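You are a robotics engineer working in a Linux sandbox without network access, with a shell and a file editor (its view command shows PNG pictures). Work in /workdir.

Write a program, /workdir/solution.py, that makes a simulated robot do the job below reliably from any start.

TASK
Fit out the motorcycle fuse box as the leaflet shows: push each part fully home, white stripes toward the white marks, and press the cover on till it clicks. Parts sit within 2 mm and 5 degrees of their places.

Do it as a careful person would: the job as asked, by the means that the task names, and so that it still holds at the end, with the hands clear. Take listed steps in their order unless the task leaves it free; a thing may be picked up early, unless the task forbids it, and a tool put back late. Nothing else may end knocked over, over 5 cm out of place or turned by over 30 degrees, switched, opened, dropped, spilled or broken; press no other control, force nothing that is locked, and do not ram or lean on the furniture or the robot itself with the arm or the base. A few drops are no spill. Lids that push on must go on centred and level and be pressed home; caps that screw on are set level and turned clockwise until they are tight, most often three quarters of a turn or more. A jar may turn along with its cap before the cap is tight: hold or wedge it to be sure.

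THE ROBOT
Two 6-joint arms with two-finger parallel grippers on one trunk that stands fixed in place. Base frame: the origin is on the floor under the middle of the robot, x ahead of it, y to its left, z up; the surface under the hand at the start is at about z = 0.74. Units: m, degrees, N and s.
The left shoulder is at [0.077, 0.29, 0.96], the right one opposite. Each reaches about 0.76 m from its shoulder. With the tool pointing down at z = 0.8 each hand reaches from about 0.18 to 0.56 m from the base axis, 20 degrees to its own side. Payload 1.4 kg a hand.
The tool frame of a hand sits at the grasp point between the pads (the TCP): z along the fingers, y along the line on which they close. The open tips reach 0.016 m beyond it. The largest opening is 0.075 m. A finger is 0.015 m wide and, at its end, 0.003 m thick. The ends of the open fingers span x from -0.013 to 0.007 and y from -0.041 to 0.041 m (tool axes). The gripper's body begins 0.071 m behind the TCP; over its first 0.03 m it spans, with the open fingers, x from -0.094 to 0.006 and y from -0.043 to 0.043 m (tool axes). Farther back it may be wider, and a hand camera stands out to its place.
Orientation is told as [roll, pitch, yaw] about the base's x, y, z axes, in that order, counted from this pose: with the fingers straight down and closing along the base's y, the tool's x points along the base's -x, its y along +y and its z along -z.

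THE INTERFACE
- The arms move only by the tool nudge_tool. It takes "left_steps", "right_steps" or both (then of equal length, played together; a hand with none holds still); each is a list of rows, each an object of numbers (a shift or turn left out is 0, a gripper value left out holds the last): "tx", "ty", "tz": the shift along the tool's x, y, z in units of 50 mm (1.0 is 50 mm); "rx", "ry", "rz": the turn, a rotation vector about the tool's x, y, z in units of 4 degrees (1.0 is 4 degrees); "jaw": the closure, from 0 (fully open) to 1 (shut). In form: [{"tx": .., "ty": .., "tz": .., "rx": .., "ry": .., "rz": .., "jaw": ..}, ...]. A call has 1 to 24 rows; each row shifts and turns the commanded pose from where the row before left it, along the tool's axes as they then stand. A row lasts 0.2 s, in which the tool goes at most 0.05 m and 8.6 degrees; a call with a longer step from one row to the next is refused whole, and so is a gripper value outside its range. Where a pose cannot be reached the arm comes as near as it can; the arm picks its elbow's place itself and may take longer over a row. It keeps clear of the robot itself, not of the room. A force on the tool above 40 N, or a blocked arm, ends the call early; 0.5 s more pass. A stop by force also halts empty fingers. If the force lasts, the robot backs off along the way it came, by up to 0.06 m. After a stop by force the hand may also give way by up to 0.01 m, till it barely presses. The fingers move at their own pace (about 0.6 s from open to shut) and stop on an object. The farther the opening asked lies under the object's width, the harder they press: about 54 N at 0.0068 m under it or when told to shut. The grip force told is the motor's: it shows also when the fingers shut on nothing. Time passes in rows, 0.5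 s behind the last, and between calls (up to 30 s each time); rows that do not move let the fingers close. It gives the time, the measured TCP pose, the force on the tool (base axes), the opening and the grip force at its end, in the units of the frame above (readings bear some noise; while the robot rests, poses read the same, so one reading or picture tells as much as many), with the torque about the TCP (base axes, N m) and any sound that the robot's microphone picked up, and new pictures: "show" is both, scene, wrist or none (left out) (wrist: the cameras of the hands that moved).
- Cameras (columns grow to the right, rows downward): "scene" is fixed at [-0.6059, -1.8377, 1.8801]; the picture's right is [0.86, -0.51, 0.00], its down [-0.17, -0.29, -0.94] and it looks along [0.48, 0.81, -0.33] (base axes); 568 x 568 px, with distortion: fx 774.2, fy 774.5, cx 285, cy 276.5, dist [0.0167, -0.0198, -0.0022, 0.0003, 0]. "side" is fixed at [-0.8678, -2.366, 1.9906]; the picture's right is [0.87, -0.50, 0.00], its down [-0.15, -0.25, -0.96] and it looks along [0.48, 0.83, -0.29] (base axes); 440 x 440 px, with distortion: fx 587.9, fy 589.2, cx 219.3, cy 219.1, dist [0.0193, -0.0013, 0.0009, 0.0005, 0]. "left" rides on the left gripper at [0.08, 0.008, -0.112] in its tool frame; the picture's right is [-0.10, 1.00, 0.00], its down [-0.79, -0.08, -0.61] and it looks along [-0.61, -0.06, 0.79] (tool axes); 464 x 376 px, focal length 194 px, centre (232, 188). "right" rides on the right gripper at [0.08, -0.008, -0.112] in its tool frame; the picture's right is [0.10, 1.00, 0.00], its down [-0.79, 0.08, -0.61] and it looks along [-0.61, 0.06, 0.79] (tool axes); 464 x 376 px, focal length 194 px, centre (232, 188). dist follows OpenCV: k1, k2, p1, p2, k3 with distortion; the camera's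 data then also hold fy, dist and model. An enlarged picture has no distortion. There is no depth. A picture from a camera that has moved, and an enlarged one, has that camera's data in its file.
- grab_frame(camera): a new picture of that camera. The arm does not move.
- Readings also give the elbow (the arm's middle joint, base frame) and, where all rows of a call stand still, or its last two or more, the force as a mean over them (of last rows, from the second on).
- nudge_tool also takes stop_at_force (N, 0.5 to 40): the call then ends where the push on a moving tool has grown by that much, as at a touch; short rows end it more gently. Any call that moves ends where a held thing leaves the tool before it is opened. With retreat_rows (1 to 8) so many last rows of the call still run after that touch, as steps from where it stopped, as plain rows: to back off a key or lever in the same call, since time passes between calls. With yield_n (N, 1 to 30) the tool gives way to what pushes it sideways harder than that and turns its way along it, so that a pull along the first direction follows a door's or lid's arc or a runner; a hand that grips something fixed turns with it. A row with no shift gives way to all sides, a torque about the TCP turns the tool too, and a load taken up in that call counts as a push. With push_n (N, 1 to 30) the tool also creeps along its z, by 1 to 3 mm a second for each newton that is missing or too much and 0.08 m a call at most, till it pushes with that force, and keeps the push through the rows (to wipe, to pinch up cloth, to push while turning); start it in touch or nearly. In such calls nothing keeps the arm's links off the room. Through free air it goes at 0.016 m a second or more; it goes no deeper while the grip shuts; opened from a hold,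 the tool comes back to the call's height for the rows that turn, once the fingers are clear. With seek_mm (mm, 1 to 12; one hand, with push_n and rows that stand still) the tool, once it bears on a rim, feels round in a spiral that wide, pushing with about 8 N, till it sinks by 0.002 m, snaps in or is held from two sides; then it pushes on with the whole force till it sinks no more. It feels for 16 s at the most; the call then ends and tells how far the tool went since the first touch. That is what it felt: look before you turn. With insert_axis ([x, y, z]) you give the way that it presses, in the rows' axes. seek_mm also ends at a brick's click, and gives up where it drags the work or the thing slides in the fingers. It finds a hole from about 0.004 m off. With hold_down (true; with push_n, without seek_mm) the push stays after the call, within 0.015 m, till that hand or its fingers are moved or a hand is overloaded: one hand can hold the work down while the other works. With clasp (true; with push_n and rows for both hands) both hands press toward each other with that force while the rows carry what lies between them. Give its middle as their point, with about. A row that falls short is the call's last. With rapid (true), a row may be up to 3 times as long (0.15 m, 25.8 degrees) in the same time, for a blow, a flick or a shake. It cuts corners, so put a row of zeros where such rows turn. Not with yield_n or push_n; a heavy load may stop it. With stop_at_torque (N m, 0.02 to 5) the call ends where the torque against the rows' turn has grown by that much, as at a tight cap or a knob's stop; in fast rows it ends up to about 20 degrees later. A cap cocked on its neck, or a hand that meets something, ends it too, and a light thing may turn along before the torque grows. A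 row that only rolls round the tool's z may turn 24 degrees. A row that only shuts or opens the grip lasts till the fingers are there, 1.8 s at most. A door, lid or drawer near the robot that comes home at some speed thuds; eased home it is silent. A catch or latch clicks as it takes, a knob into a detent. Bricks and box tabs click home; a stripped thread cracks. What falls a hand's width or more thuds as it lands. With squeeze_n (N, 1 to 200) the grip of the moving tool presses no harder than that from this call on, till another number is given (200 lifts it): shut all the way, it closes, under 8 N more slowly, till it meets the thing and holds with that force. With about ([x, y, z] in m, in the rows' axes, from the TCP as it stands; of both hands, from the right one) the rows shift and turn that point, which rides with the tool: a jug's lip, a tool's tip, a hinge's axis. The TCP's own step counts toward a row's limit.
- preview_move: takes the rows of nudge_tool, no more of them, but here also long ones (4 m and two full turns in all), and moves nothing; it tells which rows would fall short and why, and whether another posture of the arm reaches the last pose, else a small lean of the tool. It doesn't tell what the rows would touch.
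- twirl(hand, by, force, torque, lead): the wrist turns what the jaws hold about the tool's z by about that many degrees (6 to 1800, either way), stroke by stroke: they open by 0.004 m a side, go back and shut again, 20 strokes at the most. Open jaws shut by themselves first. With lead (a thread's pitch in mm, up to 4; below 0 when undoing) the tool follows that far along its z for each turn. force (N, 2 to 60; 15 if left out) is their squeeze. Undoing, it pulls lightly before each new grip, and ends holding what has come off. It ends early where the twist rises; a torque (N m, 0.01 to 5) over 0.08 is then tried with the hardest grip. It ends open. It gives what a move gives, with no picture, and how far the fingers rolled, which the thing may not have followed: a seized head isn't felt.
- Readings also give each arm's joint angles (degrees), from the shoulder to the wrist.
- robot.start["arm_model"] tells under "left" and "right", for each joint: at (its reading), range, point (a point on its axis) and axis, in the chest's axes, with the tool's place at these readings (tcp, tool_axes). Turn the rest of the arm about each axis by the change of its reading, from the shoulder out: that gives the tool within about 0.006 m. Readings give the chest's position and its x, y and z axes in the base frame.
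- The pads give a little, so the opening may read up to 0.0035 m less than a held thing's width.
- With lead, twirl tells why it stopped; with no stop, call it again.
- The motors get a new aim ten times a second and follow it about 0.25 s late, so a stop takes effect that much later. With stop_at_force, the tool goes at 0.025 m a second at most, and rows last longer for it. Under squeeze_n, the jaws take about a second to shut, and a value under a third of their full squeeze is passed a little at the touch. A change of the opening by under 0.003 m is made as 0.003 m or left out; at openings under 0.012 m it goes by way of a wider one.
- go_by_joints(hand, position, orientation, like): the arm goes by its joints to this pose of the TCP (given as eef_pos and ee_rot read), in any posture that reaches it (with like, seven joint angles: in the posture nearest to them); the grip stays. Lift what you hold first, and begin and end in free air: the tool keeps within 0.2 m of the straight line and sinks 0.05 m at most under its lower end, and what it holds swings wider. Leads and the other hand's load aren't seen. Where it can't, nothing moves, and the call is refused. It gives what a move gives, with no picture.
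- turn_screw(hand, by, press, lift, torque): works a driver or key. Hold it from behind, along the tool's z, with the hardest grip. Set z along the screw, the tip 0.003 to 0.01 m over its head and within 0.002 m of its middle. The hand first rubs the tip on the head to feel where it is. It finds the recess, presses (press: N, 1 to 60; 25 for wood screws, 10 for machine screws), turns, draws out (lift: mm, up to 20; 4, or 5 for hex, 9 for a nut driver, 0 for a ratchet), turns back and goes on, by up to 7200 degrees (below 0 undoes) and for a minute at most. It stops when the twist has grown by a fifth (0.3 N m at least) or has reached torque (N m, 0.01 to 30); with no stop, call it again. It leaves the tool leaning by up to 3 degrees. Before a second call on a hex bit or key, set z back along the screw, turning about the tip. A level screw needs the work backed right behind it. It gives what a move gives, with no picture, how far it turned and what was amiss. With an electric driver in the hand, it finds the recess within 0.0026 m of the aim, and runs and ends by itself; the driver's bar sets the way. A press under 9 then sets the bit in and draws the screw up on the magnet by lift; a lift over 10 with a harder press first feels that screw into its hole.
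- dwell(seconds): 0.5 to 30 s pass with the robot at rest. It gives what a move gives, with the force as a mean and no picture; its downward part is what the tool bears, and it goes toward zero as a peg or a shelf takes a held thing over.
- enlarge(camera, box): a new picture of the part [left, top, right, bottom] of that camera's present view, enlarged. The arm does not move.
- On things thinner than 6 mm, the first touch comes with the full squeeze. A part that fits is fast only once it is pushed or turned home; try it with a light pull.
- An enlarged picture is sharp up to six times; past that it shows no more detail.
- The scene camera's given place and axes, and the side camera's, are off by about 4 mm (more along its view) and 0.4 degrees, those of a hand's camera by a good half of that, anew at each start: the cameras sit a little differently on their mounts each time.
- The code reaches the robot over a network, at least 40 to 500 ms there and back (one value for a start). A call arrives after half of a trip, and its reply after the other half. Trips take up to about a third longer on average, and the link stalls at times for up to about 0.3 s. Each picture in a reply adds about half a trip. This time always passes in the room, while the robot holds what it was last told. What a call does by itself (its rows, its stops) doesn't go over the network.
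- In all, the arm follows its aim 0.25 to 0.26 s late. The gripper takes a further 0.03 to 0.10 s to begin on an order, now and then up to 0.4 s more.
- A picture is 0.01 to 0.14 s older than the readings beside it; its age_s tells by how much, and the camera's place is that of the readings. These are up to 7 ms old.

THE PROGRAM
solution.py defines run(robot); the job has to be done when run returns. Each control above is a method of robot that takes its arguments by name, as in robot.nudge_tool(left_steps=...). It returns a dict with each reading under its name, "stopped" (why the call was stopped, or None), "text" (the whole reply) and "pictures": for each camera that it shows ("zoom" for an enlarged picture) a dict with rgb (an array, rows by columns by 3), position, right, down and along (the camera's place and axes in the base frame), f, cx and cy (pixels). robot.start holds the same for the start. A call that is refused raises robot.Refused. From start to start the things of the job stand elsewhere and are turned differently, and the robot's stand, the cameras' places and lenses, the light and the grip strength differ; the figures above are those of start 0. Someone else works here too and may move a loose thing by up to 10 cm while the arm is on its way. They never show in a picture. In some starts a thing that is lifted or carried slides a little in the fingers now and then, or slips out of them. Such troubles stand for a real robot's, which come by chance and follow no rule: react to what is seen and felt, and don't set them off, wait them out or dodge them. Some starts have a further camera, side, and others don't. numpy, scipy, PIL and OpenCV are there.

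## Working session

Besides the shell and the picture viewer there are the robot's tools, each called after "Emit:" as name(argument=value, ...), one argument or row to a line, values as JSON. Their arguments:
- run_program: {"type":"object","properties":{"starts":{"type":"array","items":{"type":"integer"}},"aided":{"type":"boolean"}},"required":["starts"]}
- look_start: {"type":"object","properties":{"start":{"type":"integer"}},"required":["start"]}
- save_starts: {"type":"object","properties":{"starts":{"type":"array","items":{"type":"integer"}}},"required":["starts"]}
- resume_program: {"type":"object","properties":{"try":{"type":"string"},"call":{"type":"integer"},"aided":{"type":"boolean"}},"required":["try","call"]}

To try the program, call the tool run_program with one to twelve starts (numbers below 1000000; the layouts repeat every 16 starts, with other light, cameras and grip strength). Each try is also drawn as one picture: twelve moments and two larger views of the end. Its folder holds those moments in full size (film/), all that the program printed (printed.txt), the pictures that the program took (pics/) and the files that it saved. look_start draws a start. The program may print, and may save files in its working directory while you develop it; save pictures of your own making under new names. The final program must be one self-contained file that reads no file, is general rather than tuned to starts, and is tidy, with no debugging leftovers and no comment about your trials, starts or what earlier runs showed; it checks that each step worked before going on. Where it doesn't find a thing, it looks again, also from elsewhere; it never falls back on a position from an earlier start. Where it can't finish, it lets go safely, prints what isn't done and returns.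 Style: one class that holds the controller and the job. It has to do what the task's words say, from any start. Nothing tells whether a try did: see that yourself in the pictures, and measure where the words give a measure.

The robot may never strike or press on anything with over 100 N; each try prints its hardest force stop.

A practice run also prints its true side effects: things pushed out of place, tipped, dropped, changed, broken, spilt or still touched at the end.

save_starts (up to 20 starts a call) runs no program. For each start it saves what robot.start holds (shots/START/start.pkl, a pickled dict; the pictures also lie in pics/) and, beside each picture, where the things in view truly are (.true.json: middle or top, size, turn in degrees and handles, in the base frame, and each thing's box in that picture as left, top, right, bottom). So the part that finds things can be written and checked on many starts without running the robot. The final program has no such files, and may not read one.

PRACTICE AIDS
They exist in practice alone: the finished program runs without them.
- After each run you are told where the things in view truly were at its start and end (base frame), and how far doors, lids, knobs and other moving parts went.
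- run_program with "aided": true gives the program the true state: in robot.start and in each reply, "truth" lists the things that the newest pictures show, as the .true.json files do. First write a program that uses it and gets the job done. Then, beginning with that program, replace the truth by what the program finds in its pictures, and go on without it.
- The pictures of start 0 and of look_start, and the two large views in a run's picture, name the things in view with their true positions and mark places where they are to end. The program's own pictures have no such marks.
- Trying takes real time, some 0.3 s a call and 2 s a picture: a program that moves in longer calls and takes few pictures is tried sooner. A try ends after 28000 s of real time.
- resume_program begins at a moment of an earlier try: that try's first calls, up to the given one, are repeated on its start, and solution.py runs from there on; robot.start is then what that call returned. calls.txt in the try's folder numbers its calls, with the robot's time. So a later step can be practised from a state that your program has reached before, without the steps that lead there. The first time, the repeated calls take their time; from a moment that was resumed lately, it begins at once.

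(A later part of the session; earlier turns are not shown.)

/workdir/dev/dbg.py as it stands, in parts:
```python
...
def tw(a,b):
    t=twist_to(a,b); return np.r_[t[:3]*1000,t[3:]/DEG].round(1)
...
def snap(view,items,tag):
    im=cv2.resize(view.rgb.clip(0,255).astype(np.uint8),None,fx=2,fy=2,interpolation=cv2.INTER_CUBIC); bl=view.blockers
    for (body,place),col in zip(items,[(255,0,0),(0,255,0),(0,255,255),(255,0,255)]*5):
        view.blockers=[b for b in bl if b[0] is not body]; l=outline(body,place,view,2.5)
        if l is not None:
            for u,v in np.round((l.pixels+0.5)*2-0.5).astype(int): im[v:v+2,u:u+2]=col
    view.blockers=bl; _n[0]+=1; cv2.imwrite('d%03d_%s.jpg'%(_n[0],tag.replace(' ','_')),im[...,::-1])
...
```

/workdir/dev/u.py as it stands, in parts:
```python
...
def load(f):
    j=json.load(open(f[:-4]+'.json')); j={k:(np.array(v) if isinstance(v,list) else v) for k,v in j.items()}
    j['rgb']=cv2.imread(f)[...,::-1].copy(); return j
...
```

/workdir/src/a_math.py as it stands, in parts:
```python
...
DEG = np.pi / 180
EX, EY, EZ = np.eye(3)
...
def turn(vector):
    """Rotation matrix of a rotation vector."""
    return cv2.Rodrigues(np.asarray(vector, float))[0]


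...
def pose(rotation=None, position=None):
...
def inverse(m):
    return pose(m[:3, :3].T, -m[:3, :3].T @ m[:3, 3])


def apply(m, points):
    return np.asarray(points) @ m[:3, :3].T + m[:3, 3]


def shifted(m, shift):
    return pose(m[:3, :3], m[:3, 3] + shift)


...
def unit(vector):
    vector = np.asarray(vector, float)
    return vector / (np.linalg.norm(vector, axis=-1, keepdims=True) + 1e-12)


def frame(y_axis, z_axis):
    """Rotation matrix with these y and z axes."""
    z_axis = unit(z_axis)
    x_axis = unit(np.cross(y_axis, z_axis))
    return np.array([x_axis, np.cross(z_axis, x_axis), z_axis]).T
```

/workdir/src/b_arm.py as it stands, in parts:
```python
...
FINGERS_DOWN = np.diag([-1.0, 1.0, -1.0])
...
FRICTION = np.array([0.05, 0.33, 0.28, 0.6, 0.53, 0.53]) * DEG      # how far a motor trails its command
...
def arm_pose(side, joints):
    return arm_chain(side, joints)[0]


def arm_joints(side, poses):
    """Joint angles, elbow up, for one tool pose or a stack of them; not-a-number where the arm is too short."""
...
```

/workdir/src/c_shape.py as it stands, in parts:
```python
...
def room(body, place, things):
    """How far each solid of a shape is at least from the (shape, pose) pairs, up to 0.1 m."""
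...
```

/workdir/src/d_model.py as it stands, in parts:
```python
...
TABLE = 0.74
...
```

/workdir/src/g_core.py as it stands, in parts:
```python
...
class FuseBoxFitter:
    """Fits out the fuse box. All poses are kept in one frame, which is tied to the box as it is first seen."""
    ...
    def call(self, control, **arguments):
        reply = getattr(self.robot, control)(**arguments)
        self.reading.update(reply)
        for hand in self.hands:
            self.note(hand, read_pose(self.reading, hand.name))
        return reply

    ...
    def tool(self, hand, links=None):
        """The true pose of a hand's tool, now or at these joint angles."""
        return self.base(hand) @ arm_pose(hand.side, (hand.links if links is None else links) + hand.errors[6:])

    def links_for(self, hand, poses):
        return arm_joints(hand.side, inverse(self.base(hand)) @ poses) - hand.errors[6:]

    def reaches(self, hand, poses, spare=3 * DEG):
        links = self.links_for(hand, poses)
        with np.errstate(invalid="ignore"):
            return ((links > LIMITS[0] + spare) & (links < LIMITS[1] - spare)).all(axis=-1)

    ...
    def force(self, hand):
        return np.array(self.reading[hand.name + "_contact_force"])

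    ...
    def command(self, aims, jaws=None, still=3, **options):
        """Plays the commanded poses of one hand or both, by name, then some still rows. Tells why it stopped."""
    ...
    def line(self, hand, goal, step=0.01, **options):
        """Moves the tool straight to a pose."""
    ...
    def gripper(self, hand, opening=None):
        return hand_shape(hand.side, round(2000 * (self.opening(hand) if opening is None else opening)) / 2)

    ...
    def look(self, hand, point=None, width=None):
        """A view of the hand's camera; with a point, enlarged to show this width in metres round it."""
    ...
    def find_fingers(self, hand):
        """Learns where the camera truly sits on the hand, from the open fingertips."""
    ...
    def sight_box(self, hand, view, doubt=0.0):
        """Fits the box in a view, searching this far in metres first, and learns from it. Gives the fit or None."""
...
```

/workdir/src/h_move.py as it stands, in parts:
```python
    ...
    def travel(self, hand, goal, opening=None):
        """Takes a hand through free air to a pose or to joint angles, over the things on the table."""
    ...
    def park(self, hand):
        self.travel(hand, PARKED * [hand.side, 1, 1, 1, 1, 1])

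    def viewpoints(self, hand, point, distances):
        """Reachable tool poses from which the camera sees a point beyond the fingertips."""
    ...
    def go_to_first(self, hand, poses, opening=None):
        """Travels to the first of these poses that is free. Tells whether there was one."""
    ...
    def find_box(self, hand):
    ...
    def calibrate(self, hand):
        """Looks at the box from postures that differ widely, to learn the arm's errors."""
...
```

```bash
cd /workdir && cat dev/dbg.py dev/e7.py dev/mock.py dev/t16.py dev/partm.py dev/t8.py dev/u.py dev/mo.py dev/boxm.py; ls runs; ls runs/011*
```

```text
# ================= development only
import pickle, time
np.set_printoptions(precision=2,suppress=True,linewidth=220)
def tw(a,b):
    t=twist_to(a,b); return np.r_[t[:3]*1000,t[3:]/DEG].round(1)
_n=[0]
def snap(view,items,tag):
    im=cv2.resize(view.rgb.clip(0,255).astype(np.uint8),None,fx=2,fy=2,interpolation=cv2.INTER_CUBIC); bl=view.blockers
    for (body,place),col in zip(items,[(255,0,0),(0,255,0),(0,255,255),(255,0,255)]*5):
        view.blockers=[b for b in bl if b[0] is not body]; l=outline(body,place,view,2.5)
        if l is not None:
            for u,v in np.round((l.pixels+0.5)*2-0.5).astype(int): im[v:v+2,u:u+2]=col
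    view.blockers=bl; _n[0]+=1; cv2.imwrite('d%03d_%s.jpg'%(_n[0],tag.replace(' ','_')),im[...,::-1])
TN={'ignition module':'ignition module','diode':'brown diode','flasher':'flasher can','cover':'clear fuse cover'}
def truth_pose(part,t,roll=-115):
    az=(t['yaw']+{'fuse':180,'relay':180,'flasher':90}.get(part.kind,270))*DEG
    if part.kind=='cover' or t['tilt']<10: R=turn(EZ*(t['yaw']+90)*DEG)
    else:
        a={'fuse':90,'relay':-90,'flasher':roll}.get(part.kind,0)*DEG; u=np.array([np.cos(a),np.sin(a),0])
        z=np.array([np.cos(az),np.sin(az),0]); R=np.array([EZ,np.cross(z,EZ),z]).T@np.array([u,np.cross(EZ,u),EZ])
    return pose(R,np.array(t['centre'])-R@part.shape.middle)
def run(robot):
    c=FuseBoxFitter(robot); t0=time.time()
    la=c.learn_arm
    def learn(h,seen):
        before=tw(c.box.pose,seen.pose); la(h,seen); print(h.name,'box',round(seen.support,2),round(seen.count),before,'->',tw(c.tool(h),h.sightings[-1][1]))
    c.learn_arm=learn
    for h in c.hands:
        c.park(h); ok=c.find_fingers(h); print(h.name,'fingers',ok,tw(h.mount,h.eye))
    c.find_box(c.hands[0]); print(c.box.pose[:3,3]*1000,turn_of(c.box.pose)/DEG)
    for h in c.hands:
        c.calibrate(h); print(h.errors[:3]*1000,h.errors[3:]/DEG,c.reading['clock'],time.time()-t0); c.park(h)
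    h=c.hands[1]
    try: print(robot.preview_move(right_steps=[{'tz':0.1}])['text'])
    except Exception as e: print(e)
    mid=apply(c.box.pose,(0,0,0.03))
    M=pose(turn(-45*DEG*EY)@FINGERS_DOWN,apply(c.box.pose,(-0.05,-0.02,0.12))); c.travel(h,M); rng=np.random.default_rng(0)
    for k in range(8):
        M=shifted(M,rng.normal(0,0.002,3)); e=[]
        for i in range(3): c.line(h,M); e.append(tw(c.tool(h),M))
        v=c.look(h,mid,0.2); v.blockers=c.things(c.box); f=fit_edges(c.box.shape,c.box.pose,[v],belief(3,1),reaches=(8,6,4,3,2,2))
        print(*e,'| true',tw(c.box.pose@inverse(f.pose)@c.tool(h),M),round(f.support,2))
    snap(v,[(c.box.shape,f.pose)],'box')
from u import *
import time
exec(''.join(open(f).read() for f in sorted(glob.glob('/workdir/src/*.py'))))
class Fake:
    start=pickle.load(open('/workdir/shots/0/start.pkl','rb'))
LAY=pickle.load(open('/workdir/dev/out/layouts.pkl','rb'))
if len(LAY[0])<15: LAY[0].append(dict(name='purple blade fuse',centre=[0.664,-0.16,0.742],yaw=30.,tilt=88))
def truth_pose(part,t,roll=-115):
    az=(t['yaw']+{'fuse':180,'relay':180,'flasher':90}.get(part.kind,270))*DEG
    if part.kind=='cover': R=turn(EZ*(t['yaw']+90)*DEG)
    elif t['tilt']<10: R=turn(EZ*(t['yaw']+90)*DEG)
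    else:
        a={'fuse':90,'relay':-90,'flasher':roll}.get(part.kind,0)*DEG; u=np.array([np.cos(a),np.sin(a),0])
        z=np.array([np.cos(az),np.sin(az),0]); R=np.array([EZ,np.cross(z,EZ),z]).T@np.array([u,np.cross(EZ,u),EZ])
    return pose(R,np.array(t['centre'])-R@part.shape.middle)
TN={'ignition module':'ignition module','diode':'brown diode','flasher':'flasher can','cover':'clear fuse cover'}
def world(s):
    c=FuseBoxFitter(Fake); L=list(LAY[s]); H=[t for t in L if 'holder' in t['name']]; t=[t for t in H if 'fuse' in t['name']]
    b=np.array(t[0]['centre'])+[0.017,-0.28,0] if t else np.array(H[0]['centre'])+[0.007,0.28,0]
    c.box.pose=pose(None,[b[0],b[1],TABLE])
    for t in H: c.furniture.append((shape([block(around(0,t['size'][0]*1000),around(0,t['size'][1]*1000),(-8,8))]),pose(turn(EZ*t['yaw']*DEG),t['centre'])))
    c.furniture.append((shape([block((100,1300),(-900,900),(600,737))]),pose()))
    c.furniture.append((shape([piece([(x,y,z) for y in (-110,230) for x,z in ((168,0),(230,210),(330,0))])],[(-.96,0,.28)]),c.box.pose))
    for p in c.parts:
        n=TN.get(p.name,'black relay' if p.kind=='relay' else p.paint+' blade fuse'); t=[t for t in L if t['name']==n]
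        if t: L.remove(t[0]); p.pose=truth_pose(p,t[0])
    return c
from mock import *
def clear(c,h,M,w,things): return (room(c.gripper(h,w),M,things)-HAND_MARGINS).min()
for s in range(16):
    c=world(s); out=[]; t0=time.time()
    for p in c.parts[:-1]:
        if p.pose is None: continue
        up=p.pose[2,:3]; cl=[a for a in ([unit(np.cross(up,EZ))] if p.kind=='flasher' else [EX,EY]) if abs(a@up)<0.5]
        th=c.things(p,*c.hands)+c.furniture
        def feas(cl,depths):
            G=holds(p,cl,[(up,(p.shape.corners@up).min()+0.5*MM)],-up,65,lifts=(0,),depths=depths); F=[]
            for h in c.hands:
                ok=c.reaches(h,p.pose@np.array([g.pose for g in G]))
                F+=[(clear(c,h,p.pose@g.pose,g.width+0.006,th),h.name[0],g) for g,o in zip(G,ok) if o]
            return F
        F=feas(cl,(4,12))
        if any(f[0]>0.0003 for f in F): continue
        rr=min(np.linalg.norm((p.pose[:3,3]-shoulder(h.side))[:2]) for h in c.hands); r=[]
        for a in range(-80,91,10):
            F=feas([turn(up*a*DEG)@cl[0]],(4,12,18))
            if F and max(f[0] for f in F)>0.0003: r.append(a)
        print(s,p.name,'r%.3f'%rr,((p.pose[:2,3]-c.box.pose[:2,3])*1000).round(),r)
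print('direct')
for s in (0,1,2,3,5,6,11,15):
    c=world(s); out=[]
    for p in c.parts[:-1]:
        up={'fuse':EY,'diode':EX,'relay':-EY,'module':-EX,'flasher':-EY}[p.kind]; p.pose=c.box.pose@p.seat; r=''
        th=[(q.shape,q.pose) for q in c.parts[:c.parts.index(p)]]+[(c.box.shape,c.box.pose)]+c.furniture
        for h in c.hands:
            t=[]
            for u in ((up,-up) if p.kind in('fuse','diode') else (up,)):
                G=holds(p,[np.cross(u,EZ)],[(u,(p.shape.corners@u).min()+0.5*MM),(EZ,1*MM)],-EZ,65); ok=c.reaches(h,p.pose@np.array([g.pose for g in G]))
                lie=pose(frame(np.cross(u,EZ),u).T); lie[2,3]=TABLE-(p.shape.corners@u).min(); lie[0,3]=0.4
                t+=[int(g.tilt*np.sign(g.pose[2,0])) for g,o in zip(G,ok) if o and g.pose[:3,2]@u<-0.3 and clear(c,h,p.pose@g.pose,g.width+0.005,th)>0.0003 and clear(c,h,lie@g.pose,g.width+0.01,c.furniture[-2:-1])>0.0003]
            t=sorted(set(t)); neg=[-x for x in t if x<0]; pos=[x for x in t if x>0]
            r+=h.name[0]+(('T%d-%d'%(min(pos),max(pos))) if pos else '')+(('B%d-%d'%(min(neg),max(neg))) if neg else '') if t else ''
        out.append(r or '--')
    print(c.box.pose[:2,3],' '.join(out))
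def blade(x,y,along,width,length,taper=1.5,thick=0.8):
    pts=[]
    for z,w,t in ((0,width,thick),(taper-length,width,thick),(-length,width-1.6,0.3)):
        pts+=[(x+a*(w if along else t)/2,y+b*(t if along else w)/2,z) for a in (-1,1) for b in (-1,1)]
    return piece(pts,'metal')
def fusem(P,paint):
    g=Record(**P)
    return shape([block(around(0,g.w),around(0,g.t),(0,g.h1+0.5),paint,g.b),block(around(0,g.hw),around(0,g.ht),(g.h1,g.h),paint,g.b2)]+[blade(s*g.px,0,1,g.pw,g.pl) for s in (1,-1)])
def relaym(P,paint='black'):
    g=Record(**P)
    return shape([block(around(0,g.wx),around(0,g.wy),(0,g.h),paint,g.b),block((g.sx0,g.sx1),around(0,g.sy),(g.sz0,g.sz1),'white'),blade(g.r1,0,0,g.pw,g.pl),blade(g.r3,0,1,g.pw,g.pl)]+[blade(g.r0,s*g.r2,1,g.pw,g.pl) for s in (1,-1)])
def modulem(P,paint='blue'):
    g=Record(**P)
    return shape([block(around(0,g.wx),around(0,g.wy),(0,g.h),paint,g.b),block((g.sx0,g.sx1),around(0,g.sy),(g.sz0,g.sz1),'white')]+[blade(g.m0,m,1,g.pw,g.pl) for m in (g.m1,g.m2,g.m3,g.m4)])
def diodem(P,paint='brown'):
    g=Record(**P)
    return shape([block(around(0,g.wx),around(0,g.wy),(0,g.h),paint,g.b)]+[blade(0,s*g.d1,1,g.pw,g.pl) for s in (1,-1)])
def canm(P,paint='can'):
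    g=Record(**P)
    return shape([drum([(g.r-g.b,g.h1),(g.r,g.h1+g.b),(g.r,g.h-g.b),(g.r-g.b,g.h)],paint),drum([(g.r0,0),(g.r0,g.h0)],'black'),block((g.sx0,g.sx1),around(0,g.sy),(g.sz0,g.sz1),'white'),blade(g.f1,0,0,g.pw,g.pl),blade(g.f2,0,1,g.pw,g.pl)])
PM=dict(fuse=(fusem,dict(w=18.3,t=4.6,h1=10.4,h=12.4,hw=19.1,ht=5.4,b=0.4,b2=0.4,px=4.6,pw=5.2,pl=6.8)),
 relay=(relaym,dict(wx=28.,wy=28.,h=26.,b=1.5,sx0=-14.4,sx1=-10.,sy=16.,sz0=18.,sz1=26.4,r0=0.,r1=8.,r2=8.5,r3=-7.,pw=6.3,pl=10.)),
 module=(modulem,dict(wx=24.,wy=54.,h=42.,b=2.,sx0=-12.4,sx1=-8,sy=16.,sz0=34.,sz1=42.4,m0=2.,m1=17.,m2=9.,m3=1.,m4=-16.,pw=6.3,pl=10.)),
 diode=(diodem,dict(wx=13.,wy=20.,h=17.,b=1.,d1=5.,pw=6.3,pl=8.)),
 can=(canm,dict(r=14.4,r0=15.,h0=3.5,h1=3.5,h=34.,b=1.3,sx0=-14.9,sx1=-10.5,sy=16.,sz0=26.,sz1=34.4,f1=6.,f2=-5.,pw=6.3,pl=10.)))
for k,c in dict(red=(.7,-.5,-.3),green=(-.6,.7,-.2),blue=(-.55,-.1,.65),orange=(.65,-.1,-.6),yellow=(.4,.35,-.75),purple=(.25,-.75,.5),brown=(.6,-1.1,0.1),black=(-.33,-.33,-.33),white=(.4,.3,.25)).items(): CONTRAST[k]=np.array(c,np.float32)
def rests(kind,body):
    ups={'fuse':[EY],'diode':[EX,EY],'relay':[EX,EY,-EX,-EY],'module':[EX,-EX],'can':[np.array([np.cos(a),np.sin(a),0]) for a in np.arange(12)*np.pi/6]}[kind]
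    return [frame(np.cross(u,EZ),u).T for u in ups]
def evidence(r): return sum(h-0.45*c for h,c in r.by_paint.values())
from u import *
import time
for f in ('src/a_math.py','src/c_shape.py','src/e_edge.py','dev/boxm.py','dev/ba.py','dev/partm.py'): exec(open(f).read())
G=pickle.load(open('dev/out/parts.pkl','rb')); OUT={}
for kind in PM:
    fn,P=PM[kind]; obs=[]; t0=time.time()
    for p in G[kind][:30]:
        t=p['truth']; paint=t['name'].split()[0] if kind=='fuse' else fn.__defaults__[0]; Bm=fn(P,paint); v=mkview(p); mid=(Bm.points.min(0)+Bm.points.max(0))/2; c=[]
        for R in rests(kind,Bm):
            for a in np.arange(24 if kind!='can' else 12)*(15 if kind!='can' else 30)*DEG:
                Rr=turn(EZ*a)@R; M=pose(Rr,np.array(t['centre'])-Rr@mid); c.append(slide_search(Bm,M,v,110,4))
        c.sort(key=lambda a:-a[0]); rs=[fit_edges(Bm,M,[v],belief(8,(3,3,10) if kind!='can' else 15),reaches=(12,8,6,4,3,2,2),spacing=4) for s,M in c[:10]]
        r=max(rs,key=evidence); obs.append(dict(views=[v],pose=r.pose,support=r.support,paint=paint,set=p['set'],tilt=t['tilt']))
    print(kind,'%.1f'%(time.time()-t0),np.round([o['support'] for o in obs],2)); OUT[kind]=obs
pickle.dump({k:[dict(pose=o['pose'],support=o['support'],paint=o['paint']) for o in v] for k,v in OUT.items()},open('dev/out/partfits.pkl','wb'))
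ims=[]
for kind in PM:
    fn,P=PM[kind]; ims+=[draw(o['views'][0],fn(P,o['paint']),o['pose'])[20:-20,60:-60] for o in OUT[kind][1::3][:5]]
show(tile(ims,5))
import json,cv2,numpy as np,pickle,glob,sys
sys.path.insert(0,'/workdir/dev')
from kin import *
np.set_printoptions(precision=4,suppress=True,linewidth=200)
def load(f):
    j=json.load(open(f[:-4]+'.json')); j={k:(np.array(v) if isinstance(v,list) else v) for k,v in j.items()}
    j['rgb']=cv2.imread(f)[...,::-1].copy(); return j
def camT(p): return T(Rot.from_matrix(np.array([p['right'],p['down'],p['along']]).T).as_matrix(),p['position'])
def proj(p,P,C=None):
    C=camT(p) if C is None else C
    Q=(P-C[:3,3])@C[:3,:3]; return np.stack([p['cx']+p['f']*Q[...,0]/Q[...,2],p['cy']+p['f']*Q[...,1]/Q[...,2]],-1)
def topview(p,z,x0,x1,y0,y1,res,C=None,grid=0.01):
    xs=np.arange(x1,x0,-res);ys=np.arange(y1,y0,-res)
    P=np.stack(np.broadcast_arrays(xs[:,None],ys[None,:],z),-1); uv=proj(p,P,C).astype(np.float32)
    im=cv2.remap(p['rgb'],uv[...,0]-0.5,uv[...,1]-0.5,cv2.INTER_CUBIC)
    if grid:
      for x in np.arange(np.ceil(x0/grid)*grid,x1,grid):
        v=int(round((x1-x)/res)); im[v:v+1,::6]=(255,0,0); cv2.putText(im,'%d'%round(x*1000),(0,v),0,0.4,(255,255,0))
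      for y in np.arange(np.ceil(y0/grid)*grid,y1,grid):
        u=int(round((y1-y)/res)); im[::6,u:u+1]=(255,0,0); cv2.putText(im,'%d'%round(y*1000),(u,10),0,0.4,(255,255,0))
    return im
def show(im,n='a'): cv2.imwrite(f'/workdir/dev/out/{n}.png',im[...,::-1])
import sys,cv2,numpy as np,glob
# usage: mo.py ncols cellwidth files...
n=int(sys.argv[1]);w=int(sys.argv[2]);fs=sys.argv[3:]
ims=[cv2.imread(f) for f in fs]
h=int(max(i.shape[0]*w/i.shape[1] for i in ims))
rows=(len(ims)+n-1)//n
M=np.zeros((rows*h,n*w,3),np.uint8)
for k,(f,i) in enumerate(zip(fs,ims)):
    hh=int(i.shape[0]*w/i.shape[1]); j=cv2.resize(i,(w,hh),interpolation=cv2.INTER_AREA if w<i.shape[1] else cv2.INTER_CUBIC)
    cv2.putText(j,f.split('/')[-1][:-4],(3,13),0,0.45,(0,255,255),1)
    M[k//n*h:k//n*h+hh,k%n*w:k%n*w+w]=j
cv2.imwrite('/workdir/dev/out/a.png',M)
BP=dict(zt=36.,zs=36.,xr=10.3,pr=50.,sr=30.,sf=32.,xm=62.3,ym=40.,smx=25.5,smy=56.,xd=62.3,yd=-50.,sdx=16.,sdy=22.,xs=-41.7,ssx=28.,ssy=152.,pf=26.,
 sw=2.8,sl=8.3,r1=8.,r2=8.4,r3=-7.,f1=6.,f2=-5.,m0=1.8,m1=17.,m2=9.,m3=1.,m4=-16.,d0=0.,d1=5.,fs=4.65,fl=7.2,fw=2.6,zb=22.,bx0=-77.,bx1=80.,by=98.)
def boxmodel(P):
    g=Record(**P); ps=[]
    def top(x,y,sx,sy,z):
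        ps.append(block(around(x,sx),around(y,sy),(z,z),'light')); ps.append(block(around(x,sx),around(y,sy),(g.zb,z-0.05)))
    def slot(x,y,sx,sy,z): ps.append(block(around(x,sx),around(y,sy),(z,z),'dark'))
    for k in (1.5,0.5,-0.5):
        y=k*g.pr; top(g.xr,y,g.sr,g.sr,g.zt); slot(g.xr+g.r1,y,g.sw,g.sl,g.zt); slot(g.xr+g.r3,y,g.sl,g.sw,g.zt)
        for s in (1,-1): slot(g.xr,y+s*g.r2,g.sl,g.sw,g.zt)
    y=-1.5*g.pr; top(g.xr,y,g.sf,g.sf,g.zt); slot(g.xr+g.f1,y,g.sw,g.sl,g.zt); slot(g.xr+g.f2,y,g.sl,g.sw,g.zt)
    top(g.xm,g.ym,g.smx,g.smy,g.zt)
    for m in (g.m1,g.m2,g.m3,g.m4): slot(g.xm+g.m0,g.ym+m,g.sl,g.sw,g.zt)
    top(g.xd,g.yd,g.sdx,g.sdy,g.zt)
    for s in (1,-1): slot(g.xd+g.d0,g.yd+s*g.d1,g.sl,g.sw,g.zt)
    top(g.xs,0,g.ssx,g.ssy,g.zs)
    for k in range(6):
        for s in (1,-1): slot(g.xs+s*g.fs,(k-2.5)*g.pf,g.fl,g.fw,g.zs)
    return shape(ps)
CONTRAST={'light':np.ones(3,np.float32)/3,'dark':-np.ones(3,np.float32)/3}
def mkview(p,blockers=()):
    return Record(rgb=p['rgb'].astype(np.float32),f=p['f'],centre=np.array([p['cx'],p['cy']]),camera=camT(p),blockers=list(blockers),cache={})
def draw(view,body,place,im=None,k=1,col=(255,0,0)):
    if im is None: im=cv2.resize(view.rgb.clip(0,255).astype(np.uint8),None,fx=k,fy=k,interpolation=cv2.INTER_CUBIC)
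    l=outline(body,place,view,2.5)
    if l is not None:
        for u,v in np.round((l.pixels+0.5)*k-0.5).astype(int): im[v,u]=col; im[v:v+k,u:u+k]=col
    return im
def tile(ims,n):
    ims=list(ims)
    while len(ims)%n: ims.append(ims[0]*0)
    return np.vstack([np.hstack(ims[i:i+n]) for i in range(0,len(ims),n)])
002_start1
003_start14
004_start14
005_start14
006_start13
007_start11
007_start4
008_start16
008_start17
008_start18
008_start19
008_start21
008_start22
008_start23
008_start24
008_start25
008_start26
008_start28
008_start29
009_start1
009_start14
009_start6
009_start7
010_start1
011_start0
011_start6
runs/011_start0:
calls.txt
d001_box.jpg
film
film.png
pics
printed.txt
solution.py

runs/011_start6:
calls.txt
d001_box.jpg
film
film.png
pics
printed.txt
solution.py
```

View /workdir/start0/pics/000_scene.png

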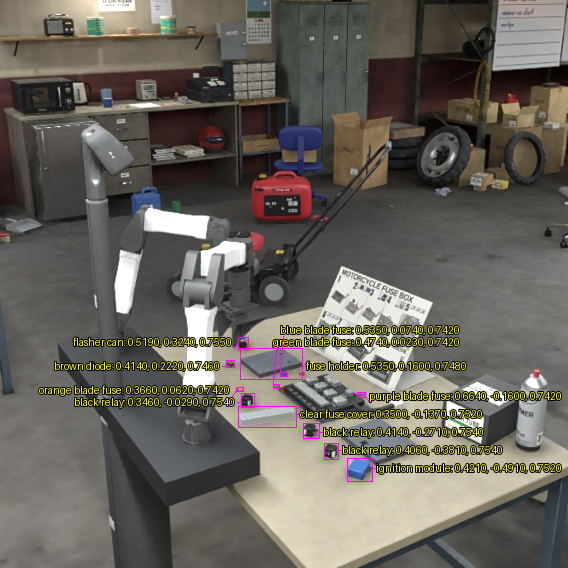

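```bash
cd /workdir && cat runs/011_start0/printed.txt | head -60; python3 -c "
import pickle
L=pickle.load(open('dev/out/layouts.pkl','rb'))
for s in (0,1,2):
    print(s)
    for t in L[s]: print('  ',t)
D=pickle.load(open('runs/008_start16/set.pkl','rb'))
print(type(D), D.keys() if isinstance(D,dict) else len(D))
"; ls runs/008_start16 runs/008_start16/pics | head -80; cat dev/e4.py
```

```text
left fingers True [ 1.5 -0.1 -0.8  0.1 -0.1 -0.2]
right fingers True [ 4.3  1.6 -0.6  0.2 -0.1 -0.2]
left box 0.88 349 [ 0.   0.  -4.6 -0.7  1.7  0. ] -> [-0.3 -0.2 -0.1  0.  -0.1  0. ]
[ 555.14 -107.94  740.  ] [0.   0.   3.26]
left box 0.91 739 [ -7.6 -10.5   1.   -1.2  -0.3  -0.6] -> [ 0.   0.1 -0.1  0.1  0.   0.1]
left box 0.93 692 [ 3.  -0.4  2.1 -0.5 -0.3 -0.3] -> [-0.6 -0.6 -0.   0.3 -0.   0.2]
left box 0.94 819 [ 1.   2.7  3.5 -0.   0.1  0.2] -> [-0.4 -1.3 -2.   0.  -0.1 -0.2]
left box 0.96 797 [-2.3 -3.   2.3 -0.  -0.2 -0.2] -> [ 1.4  1.6 -1.1  0.   0.2  0.2]
left box 0.93 674 [ 0.3 -2.6  0.8 -0.  -0.   0.3] -> [ 0.4  1.8 -0.5  0.   0.  -0.2]
left box 0.96 749 [ 0.9  1.2 -1.5 -0.1  0.1 -0.1] -> [-0.8 -1.2  1.1  0.1 -0.1  0.1]
[-27.68 -18.91   4.88] [ 0.16  0.05  0.    2.91  0.54  0.15 -2.12  0.74  3.21] 44.0 40.39297270774841
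right box 0.97 792 [ -5.6 -11.7  -0.6   0.5   1.3  -4.5] -> [ 0. -0. -0. -0.  0.  0.]
right box 0.97 787 [-0.7  0.4 -1.2 -0.4  0.4 -0.1] -> [ 0.1 -0.  -0.  -0.  -0.1  0. ]
right box 0.94 974 [-0.7 -1.1 -0.1  0.1  0.4  0.3] -> [-0.1  1.  -0.1 -0.  -0.2 -0.2]
right box 0.94 746 [ 0.3  1.6 -0.9 -0.1  0.  -0.1] -> [-0.3 -1.5  0.3  0.1 -0.   0.1]
right box 0.91 970 [-1.1  0.8 -0.9 -0.2  0.2  0.2] -> [ 0.3 -1.   0.2  0.1 -0.1 -0.1]
right box 0.89 704 [-0.4 -0.1 -1.   0.  -0.2  0.2] -> [ 0.6  0.1  0.8 -0.   0.2 -0.1]
[  9.54 -13.53  -0.95] [-0.11 -0.14  0.    3.07  0.12 -0.3  -0.62 -0.06 -1.49] 85.2 72.20305633544922
every row is in reach
[-1.  -0.2 -1.8 -0.2  0.4  0.1] [ 0.2 -1.5 -1.4 -0.1  0.2 -0.1] [ 0.6 -0.7  0.2  0.  -0.  -0.1] | true [ 0.5 -0.6 -0.4  0.1 -0.3 -0.3] 0.93
[ 0.7 -0.3  0.8 -0.1 -0.2 -0. ] [-0.5  0.1 -1.4 -0.1  0.1 -0.1] [ 0.1  0.6 -0.8  0.2  0.2  0. ] | true [-0.2  1.  -1.5  0.2  0.  -0.1] 0.93
[-1.2 -0.4 -0.2 -0.   0.2  0.1] [ 1.5  0.2  0.9  0.  -0.2 -0.1] [ 1.1  0.3  0.4  0.  -0.2 -0.1] | true [ 0.8  0.9 -0.1  0.  -0.4 -0.2] 0.93
[ 0.7  1.2  0.8  0.3 -0.1  0.1] [-0.4  0.5 -0.6  0.1  0.1  0.2] [ 0.2 -0.5  0.4 -0.2  0.1 -0.1] | true [-0.3  0.  -0.6 -0.2 -0.  -0.3] 0.92
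[ 1.   0.5  0.4  0.  -0.2 -0.2] [ 0.1 -0.7 -0.7 -0.1  0.2  0.1] [-1.4 -0.6 -1.2 -0.   0.2  0.1] | true [-1.6 -0.5 -1.7  0.   0.  -0.2] 0.93
[ 1.2  0.3  0.9  0.2 -0.3 -0.1] [ 0.8  0.   0.4  0.1 -0.1 -0.1] [-0.8 -0.8 -0.7 -0.2  0.4 -0.1] | true [-1.  -0.8 -1.4 -0.2  0.2 -0.3] 0.92
[-1.2  0.6 -1.5 -0.   0.1 -0.1] [ 0.6  1.6  1.3  0.1 -0.3  0. ] [-0.3  0.4 -0.1  0.1  0.1  0.4] | true [-0.7  0.1 -1.1  0.1  0.   0.2] 0.93
[ 0.5  0.5  0.5  0.2 -0.  -0.2] [-1.6 -0.6 -1.4 -0.   0.3 -0.2] [ 1.8  1.   2.2  0.2 -0.3 -0. ] | true [ 2.   1.2  2.1  0.2 -0.6 -0.3] 0.92
0
   {'name': 'red blade fuse', 'centre': [0.584, 0.049, 0.742], 'size': [0.005, 0.019, 0.019], 'yaw': 146.0, 'tilt': 88, 'foot_top_z': [0.739, 0.745]}
   {'name': 'green blade fuse', 'centre': [0.474, 0.023, 0.742], 'size': [0.005, 0.019, 0.019], 'yaw': 66.0, 'tilt': 88, 'foot_top_z': [0.739, 0.745]}
   {'name': 'blue blade fuse', 'centre': [0.535, 0.074, 0.742], 'size': [0.005, 0.019, 0.019], 'yaw': -63.0, 'tilt': 88, 'foot_top_z': [0.739, 0.745]}
   {'name': 'orange blade fuse', 'centre': [0.366, 0.062, 0.742], 'size': [0.005, 0.019, 0.019], 'yaw': 164.0, 'tilt': 88, 'foot_top_z': [0.739, 0.745]}
   {'name': 'yellow blade fuse', 'centre': [0.647, 0.092, 0.742], 'size': [0.005, 0.019, 0.019], 'yaw': 160.0, 'tilt': 88, 'foot_top_z': [0.739, 0.745]}
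   {'name': 'black relay', 'centre': [0.346, -0.029, 0.754], 'size': [0.028, 0.028, 0.036], 'yaw': 33.0, 'tilt': 90, 'foot_top_z': [0.74, 0.768]}
   {'name': 'black relay', 'centre': [0.414, -0.271, 0.754], 'size': [0.028, 0.028, 0.036], 'yaw': -54.0, 'tilt': 90, 'foot_top_z': [0.74, 0.768]}
   {'name': 'black relay', 'centre': [0.406, -0.381, 0.754], 'size': [0.028, 0.028, 0.036], 'yaw': 33.0, 'tilt': 90, 'foot_top_z': [0.74, 0.768]}
   {'name': 'flasher can', 'centre': [0.519, 0.324, 0.755], 'size': [0.03, 0.03, 0.044], 'yaw': -34.0, 'tilt': 90, 'foot_top_z': [0.736, 0.774]}
   {'name': 'ignition module', 'centre': [0.421, -0.491, 0.752], 'size': [0.054, 0.024, 0.052], 'yaw': -148.0, 'tilt': 90, 'foot_top_z': [0.74, 0.764]}
   {'name': 'brown diode', 'centre': [0.414, 0.222, 0.746], 'size': [0.02, 0.013, 0.025], 'yaw': 95.0, 'tilt': 90, 'foot_top_z': [0.74, 0.753]}
   {'name': 'clear fuse cover', 'centre': [0.35, -0.137, 0.752], 'size': [0.159, 0.035, 0.024], 'yaw': -13.0, 'tilt': 0, 'foot_top_z': [0.74, 0.764]}
   {'name': 'fuse holder', 'centre': [0.535, 0.16, 0.748], 'size': [0.13, 0.16, 0.016], 'yaw': -90.0, 'tilt': 0, 'foot_top_z': [0.74, 0.756]}
   {'name': 'relay holder', 'centre': [0.545, -0.4, 0.748], 'size': [0.17, 0.14, 0.016], 'yaw': -90.0, 'tilt': 0, 'foot_top_z': [0.74, 0.756]}
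1
   {'name': 'red blade fuse', 'centre': [0.494, 0.194, 0.742], 'size': [0.005, 0.019, 0.019], 'yaw': -45.0, 'tilt': 88, 'foot_top_z': [0.739, 0.745]}
   {'name': 'green blade fuse', 'centre': [0.436, 0.206, 0.742], 'size': [0.005, 0.019, 0.019], 'yaw': 146.0, 'tilt': 88, 'foot_top_z': [0.739, 0.745]}
   {'name': 'blue blade fuse', 'centre': [0.435, 0.034, 0.742], 'size': [0.005, 0.019, 0.019], 'yaw': -157.0, 'tilt': 88, 'foot_top_z': [0.739, 0.745]}
   {'name': 'orange blade fuse', 'centre': [0.393, 0.008, 0.742], 'size': [0.005, 0.019, 0.019], 'yaw': -108.0, 'tilt': 88, 'foot_top_z': [0.739, 0.745]}
   {'name': 'yellow blade fuse', 'centre': [0.326, 0.086, 0.742], 'size': [0.005, 0.019, 0.019], 'yaw': -91.0, 'tilt': 88, 'foot_top_z': [0.739, 0.745]}
   {'name': 'purple blade fuse', 'centre': [0.588, 0.494, 0.742], 'size': [0.005, 0.019, 0.019], 'yaw': -82.0, 'tilt': 88, 'foot_top_z': [0.739, 0.745]}
   {'name': 'black relay', 'centre': [0.686, -0.206, 0.754], 'size': [0.028, 0.028, 0.036], 'yaw': 66.0, 'tilt': 90, 'foot_top_z': [0.74, 0.768]}
   {'name': 'black relay', 'centre': [0.689, 0.013, 0.754], 'size': [0.028, 0.028, 0.036], 'yaw': -58.0, 'tilt': 90, 'foot_top_z': [0.74, 0.768]}
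   {'name': 'black relay', 'centre': [0.376, -0.327, 0.754], 'size': [0.028, 0.028, 0.036], 'yaw': -136.0, 'tilt': 90, 'foot_top_z': [0.74, 0.768]}
   {'name': 'flasher can', 'centre': [0.32, 0.161, 0.755], 'size': [0.03, 0.03, 0.044], 'yaw': -173.0, 'tilt': 90, 'foot_top_z': [0.736, 0.774]}
   {'name': 'ignition module', 'centre': [0.59, -0.25, 0.772], 'size': [0.054, 0.024, 0.052], 'yaw': -90.0, 'tilt': 0, 'foot_top_z': [0.746, 0.798]}
   {'name': 'brown diode', 'centre': [0.38, 0.358, 0.746], 'size': [0.02, 0.013, 0.025], 'yaw': -161.0, 'tilt': 90, 'foot_top_z': [0.74, 0.753]}
   {'name': 'clear fuse cover', 'centre': [0.356, -0.097, 0.752], 'size': [0.159, 0.035, 0.024], 'yaw': -126.0, 'tilt': 0, 'foot_top_z': [0.74, 0.764]}
   {'name': 'relay holder', 'centre': [0.545, -0.25, 0.748], 'size': [0.17, 0.14, 0.016], 'yaw': -90.0, 'tilt': 0, 'foot_top_z': [0.74, 0.756]}
   {'name': 'fuse holder', 'centre': [0.535, 0.31, 0.748], 'size': [0.13, 0.16, 0.016], 'yaw': -90.0, 'tilt': 0, 'foot_top_z': [0.74, 0.756]}
2
   {'name': 'red blade fuse', 'centre': [0.442, 0.268, 0.742], 'size': [0.005, 0.019, 0.019], 'yaw': -10.0, 'tilt': 88, 'foot_top_z': [0.739, 0.745]}
   {'name': 'green blade fuse', 'centre': [0.408, 0.051, 0.742], 'size': [0.005, 0.019, 0.019], 'yaw': -174.0, 'tilt': 88, 'foot_top_z': [0.739, 0.745]}
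   {'name': 'blue blade fuse', 'centre': [0.465, 0.16, 0.742], 'size': [0.005, 0.019, 0.019], 'yaw': 180.0, 'tilt': 88, 'foot_top_z': [0.739, 0.745]}
   {'name': 'yellow blade fuse', 'centre': [0.706, 0.176, 0.742], 'size': [0.005, 0.019, 0.019], 'yaw': -38.0, 'tilt': 88, 'foot_top_z': [0.739, 0.745]}
   {'name': 'purple blade fuse', 'centre': [0.458, -0.159, 0.742], 'size': [0.005, 0.019, 0.019], 'yaw': 179.0, 'tilt': 88, 'foot_top_z': [0.739, 0.745]}
   {'name': 'black relay', 'centre': [0.488, -0.462, 0.754], 'size': [0.028, 0.028, 0.036], 'yaw': -63.0, 'tilt': 90, 'foot_top_z': [0.74, 0.768]}
   {'name': 'black relay', 'centre': [0.566, -0.23, 0.754], 'size': [0.028, 0.028, 0.036], 'yaw': 162.0, 'tilt': 90, 'foot_top_z': [0.74, 0.768]}
   {'name': 'black relay', 'centre': [0.492, -0.522, 0.754], 'size': [0.028, 0.028, 0.036], 'yaw': 133.0, 'tilt': 90, 'foot_top_z': [0.74, 0.768]}
   {'name': 'flasher can', 'centre': [0.358, 0.14, 0.755], 'size': [0.03, 0.03, 0.044], 'yaw': -78.0, 'tilt': 90, 'foot_top_z': [0.736, 0.774]}
   {'name': 'ignition module', 'centre': [0.737, -0.292, 0.752], 'size': [0.054, 0.024, 0.052], 'yaw': -22.0, 'tilt': 90, 'foot_top_z': [0.74, 0.764]}
   {'name': 'brown diode', 'centre': [0.464, 0.211, 0.746], 'size': [0.02, 0.013, 0.025], 'yaw': -116.0, 'tilt': 90, 'foot_top_z': [0.74, 0.753]}
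   {'name': 'clear fuse cover', 'centre': [0.384, -0.153, 0.752], 'size': [0.159, 0.035, 0.024], 'yaw': 93.0, 'tilt': 0, 'foot_top_z': [0.74, 0.764]}
   {'name': 'fuse holder', 'centre': [0.585, 0.21, 0.748], 'size': [0.13, 0.16, 0.016], 'yaw': -90.0, 'tilt': 0, 'foot_top_z': [0.74, 0.756]}
   {'name': 'relay holder', 'centre': [0.595, -0.35, 0.748], 'size': [0.17, 0.14, 0.016], 'yaw': -90.0, 'tilt': 0, 'foot_top_z': [0.74, 0.756]}
   {'name': 'orange blade fuse', 'centre': [0.638, 0.343, 0.742], 'size': [0.005, 0.019, 0.019], 'yaw': -160.0, 'tilt': 88, 'foot_top_z': [0.739, 0.745]}
<class 'dict'> dict_keys(['pics', 'truth', 'box'])
runs/008_start16:
calls.txt
film
film.png
pics
printed.txt
set.pkl
solution.py

runs/008_start16/pics:
000_left.json
000_left.png
000_right.json
000_right.png
000_scene.json
000_scene.png
000_side.json
000_side.png
004_zoom.json
004_zoom.png
006_zoom.json
006_zoom.png
007_zoom.json
007_zoom.png
009_zoom.json
009_zoom.png
010_zoom.json
010_zoom.png
011_zoom.json
011_zoom.png
014_zoom.json
014_zoom.png
015_zoom.json
015_zoom.png
016_zoom.json
016_zoom.png
018_zoom.json
018_zoom.png
019_zoom.json
019_zoom.png
020_zoom.json
020_zoom.png
024_zoom.json
024_zoom.png
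025_zoom.json
025_zoom.png
026_zoom.json
026_zoom.png
028_zoom.json
028_zoom.png
029_zoom.json
029_zoom.png
031_zoom.json
031_zoom.png
033_zoom.json
033_zoom.png
034_zoom.json
034_zoom.png
035_zoom.json
035_zoom.png
038_zoom.json
038_zoom.png
039_zoom.json
039_zoom.png
040_zoom.json
040_zoom.png
044_zoom.json
044_zoom.png
046_zoom.json
046_zoom.png
048_zoom.json
048_zoom.png
051_zoom.json
051_zoom.png
053_zoom.json
053_zoom.png
056_zoom.json
056_zoom.png
058_zoom.json
058_zoom.png
import json
def lookpose(b,h,p,dist,off=16):
    X=b.campose(h)
    az=np.arctan2(p[1]-0.3*SIDE[h],p[0]-0.06)
    d=np.array([-np.sin(np.radians(off)),0,np.cos(np.radians(off))]); loc=X[:3,3]*[1,0,1]+dist*d
    for th in range(-15,50,3):
        R=Rz(az)@Ry(-np.radians(th))@R0; M=T(R,p-R@loc); q=ik(h,M)
        if ok(q,0.05) and q[2]>np.radians(-55): return M
def run(robot):
    b=B(robot); th={}
    for t in robot.start['truth']: th[(t['name'],tuple(t['centre']))]=t
    home={h:T(rpy([0,0,0]),[0.28,0.33*SIDE[h],1.0]) for h in SIDE}
    for h in SIDE: b.move(h,home[h],step=0.045)
    meta=[]; pics=[]
    def keep(p,**k):
        p=dict(p); p.update(k); p['q']=b.q(k['h']); p['pose']=b.pose(k['h']); pics.append(p)
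    for h in SIDE:
        for y,pit in ((0.33,-5),(0.33,-25),(0.05,-25),(0.05,-5)):
            b.move(h,T(rpy([0,pit,0]),[0.33,y*SIDE[h],0.98]),step=0.045,jaw=0)
            keep(b.zoom(h,[0,0,464,376]),h=h,kind='survey')
            keep(b.zoom(h,[0,0,232,188]),h=h,kind='survey');r=robot.enlarge(camera=h,box=[232,0,464,188]); keep(r['pictures']['zoom'],h=h,kind='survey')
            for t in r['truth']: th[(t['name'],tuple(t['centre']))]=t
        b.move(h,home[h],step=0.045)
    hold=[t for t in th.values() if 'holder' in t['name']][0]
    c=np.array(hold['centre'])+([0.015,-0.28,0.02] if 'fuse' in hold['name'] else [0.005,0.28,0.02])
    for h in SIDE:
        ts=[t for t in th.values() if (t['centre'][1]>0)==(h=='left') and 'holder' not in t['name'] and 'leaflet' not in t['name']]
        for t in sorted(ts,key=lambda t:t['centre'][1]):
            p=np.array(t['centre']); M=lookpose(b,h,p,0.21)
            if M is None: print('no look',t); continue
            b.move(h,M,step=0.045,pad=1)
            keep(b.wzoom(h,p,260 if 'cover' in t['name'] else 116),h=h,kind='part',truth=t)
        for dx,dy,dist in ((0,0,0.25),(-0.03,0.04,0.19),(0.03,-0.04,0.19)):
            M=lookpose(b,h,c+[dx,dy,0],dist)
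            if M is None: continue
            b.move(h,M,step=0.045,pad=1); keep(b.wzoom(h,c+[dx,dy,0],240 if dist>0.2 else 170),h=h,kind='box',box=c)
        b.move(h,home[h],step=0.045)
    pickle.dump(dict(pics=pics,truth=list(th.values()),box=c),open('set.pkl','wb'))
```

```bash
cd /workdir && cat > dev/e8.py <<'EOF'
def run(robot):
    c=FuseBoxFitter(robot); t0=time.time(); log=dict(sight=[],servo=[])
    la=c.learn_arm
    def learn(h,seen):
        log['sight'].append(dict(side=h.side,links=h.links,motors=h.motors,eye=h.eye,mount=h.mount,boxcam=inverse(c.tool(h)@h.eye)@seen.pose,info=seen.info,cam=c.tool(h)@h.eye,support=seen.support)); la(h,seen)
    c.learn_arm=learn
    for h in c.hands:
        c.park(h); ok=c.find_fingers(h)
    c.find_box(c.hands[0]); rng=np.random.default_rng(0)
    mid=apply(c.box.pose,(0,0,0.03))
    for h in c.hands:
        c.calibrate(h)
        for k in range(14):
            P=c.viewpoints(h,mid,(0.18,0.22,0.3)); P=P[P[:,2,3]>TABLE+0.09]
            try:
                c.go_to_first(h,P[rng.permutation(len(P))],0.075); c.sight_box(h,c.look(h,mid,0.28),0.012)
            except Trouble as e: print(e)
        c.park(h)
    h=c.hands[1]
    M=pose(turn(-45*DEG*EY)@FINGERS_DOWN,apply(c.box.pose,(-0.05,-0.02,0.12))); c.travel(h,M)
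    q0=arm_joints(h.side,h.aim); q=q0.copy()
    for k in range(60):
        q=q0+0.6*(q-q0)+rng.normal(0,1,6)*FRICTION.clip(0.1*DEG)*(1.2 if k%20<10 else 0.6)
        c.command({h.name:[arm_pose(h.side,q)]},still=3); m1=h.motors
        if k%5==0: c.call('dwell',seconds=1.0)
        log['servo'].append((q,m1,h.motors))
    c.park(h)
    pickle.dump(log,open('log.pkl','wb'))
    # meeting test
    L,R=c.hands; P=np.array([0.42,0,0.9])
    zl=unit([0.6,-0.7,-0.3]); zr=unit([0.6,0.7,-0.3])
    Ml=pose(frame(np.cross(zl,EZ)*-1,zl),P); Mr=pose(frame(-EZ,zr),P)
    if not c.reaches(R,Mr): Mr=pose(frame(EZ,zr),P)
    print(c.reaches(L,Ml),c.reaches(R,Mr),c.links_for(L,Ml)/DEG,c.links_for(R,Mr)/DEG)
    c.travel(L,shifted(Ml,-zl*0.08),0.03); c.travel(R,shifted(Mr,-zr*0.08),0.03)
    for d in (0.04,0.03,0.02,0.015,0.01,0.005):
        A,B=shifted(Ml,-zl*d),shifted(Mr,-zr*d)
        g=room(c.gripper(L),A,[(c.gripper(R),B)]).min()
        if g<-0.002: break
        s1=c.line(L,A); t1=c.reading['text'][:150]; s2=c.line(R,B)
        print(d,round(g*1000,1),s1,s2,tw(c.tool(L),A),tw(c.tool(R),B),c.force(L),c.force(R))
        for h in c.hands: v=c.look(h,P,0.12); snap(v,[(c.gripper(k),c.tool(k)) for k in c.hands],'meet')
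    print(c.reading['text'])
EOF
./mk dev/dbg.py dev/e8.py
```

```text
(no output)
```

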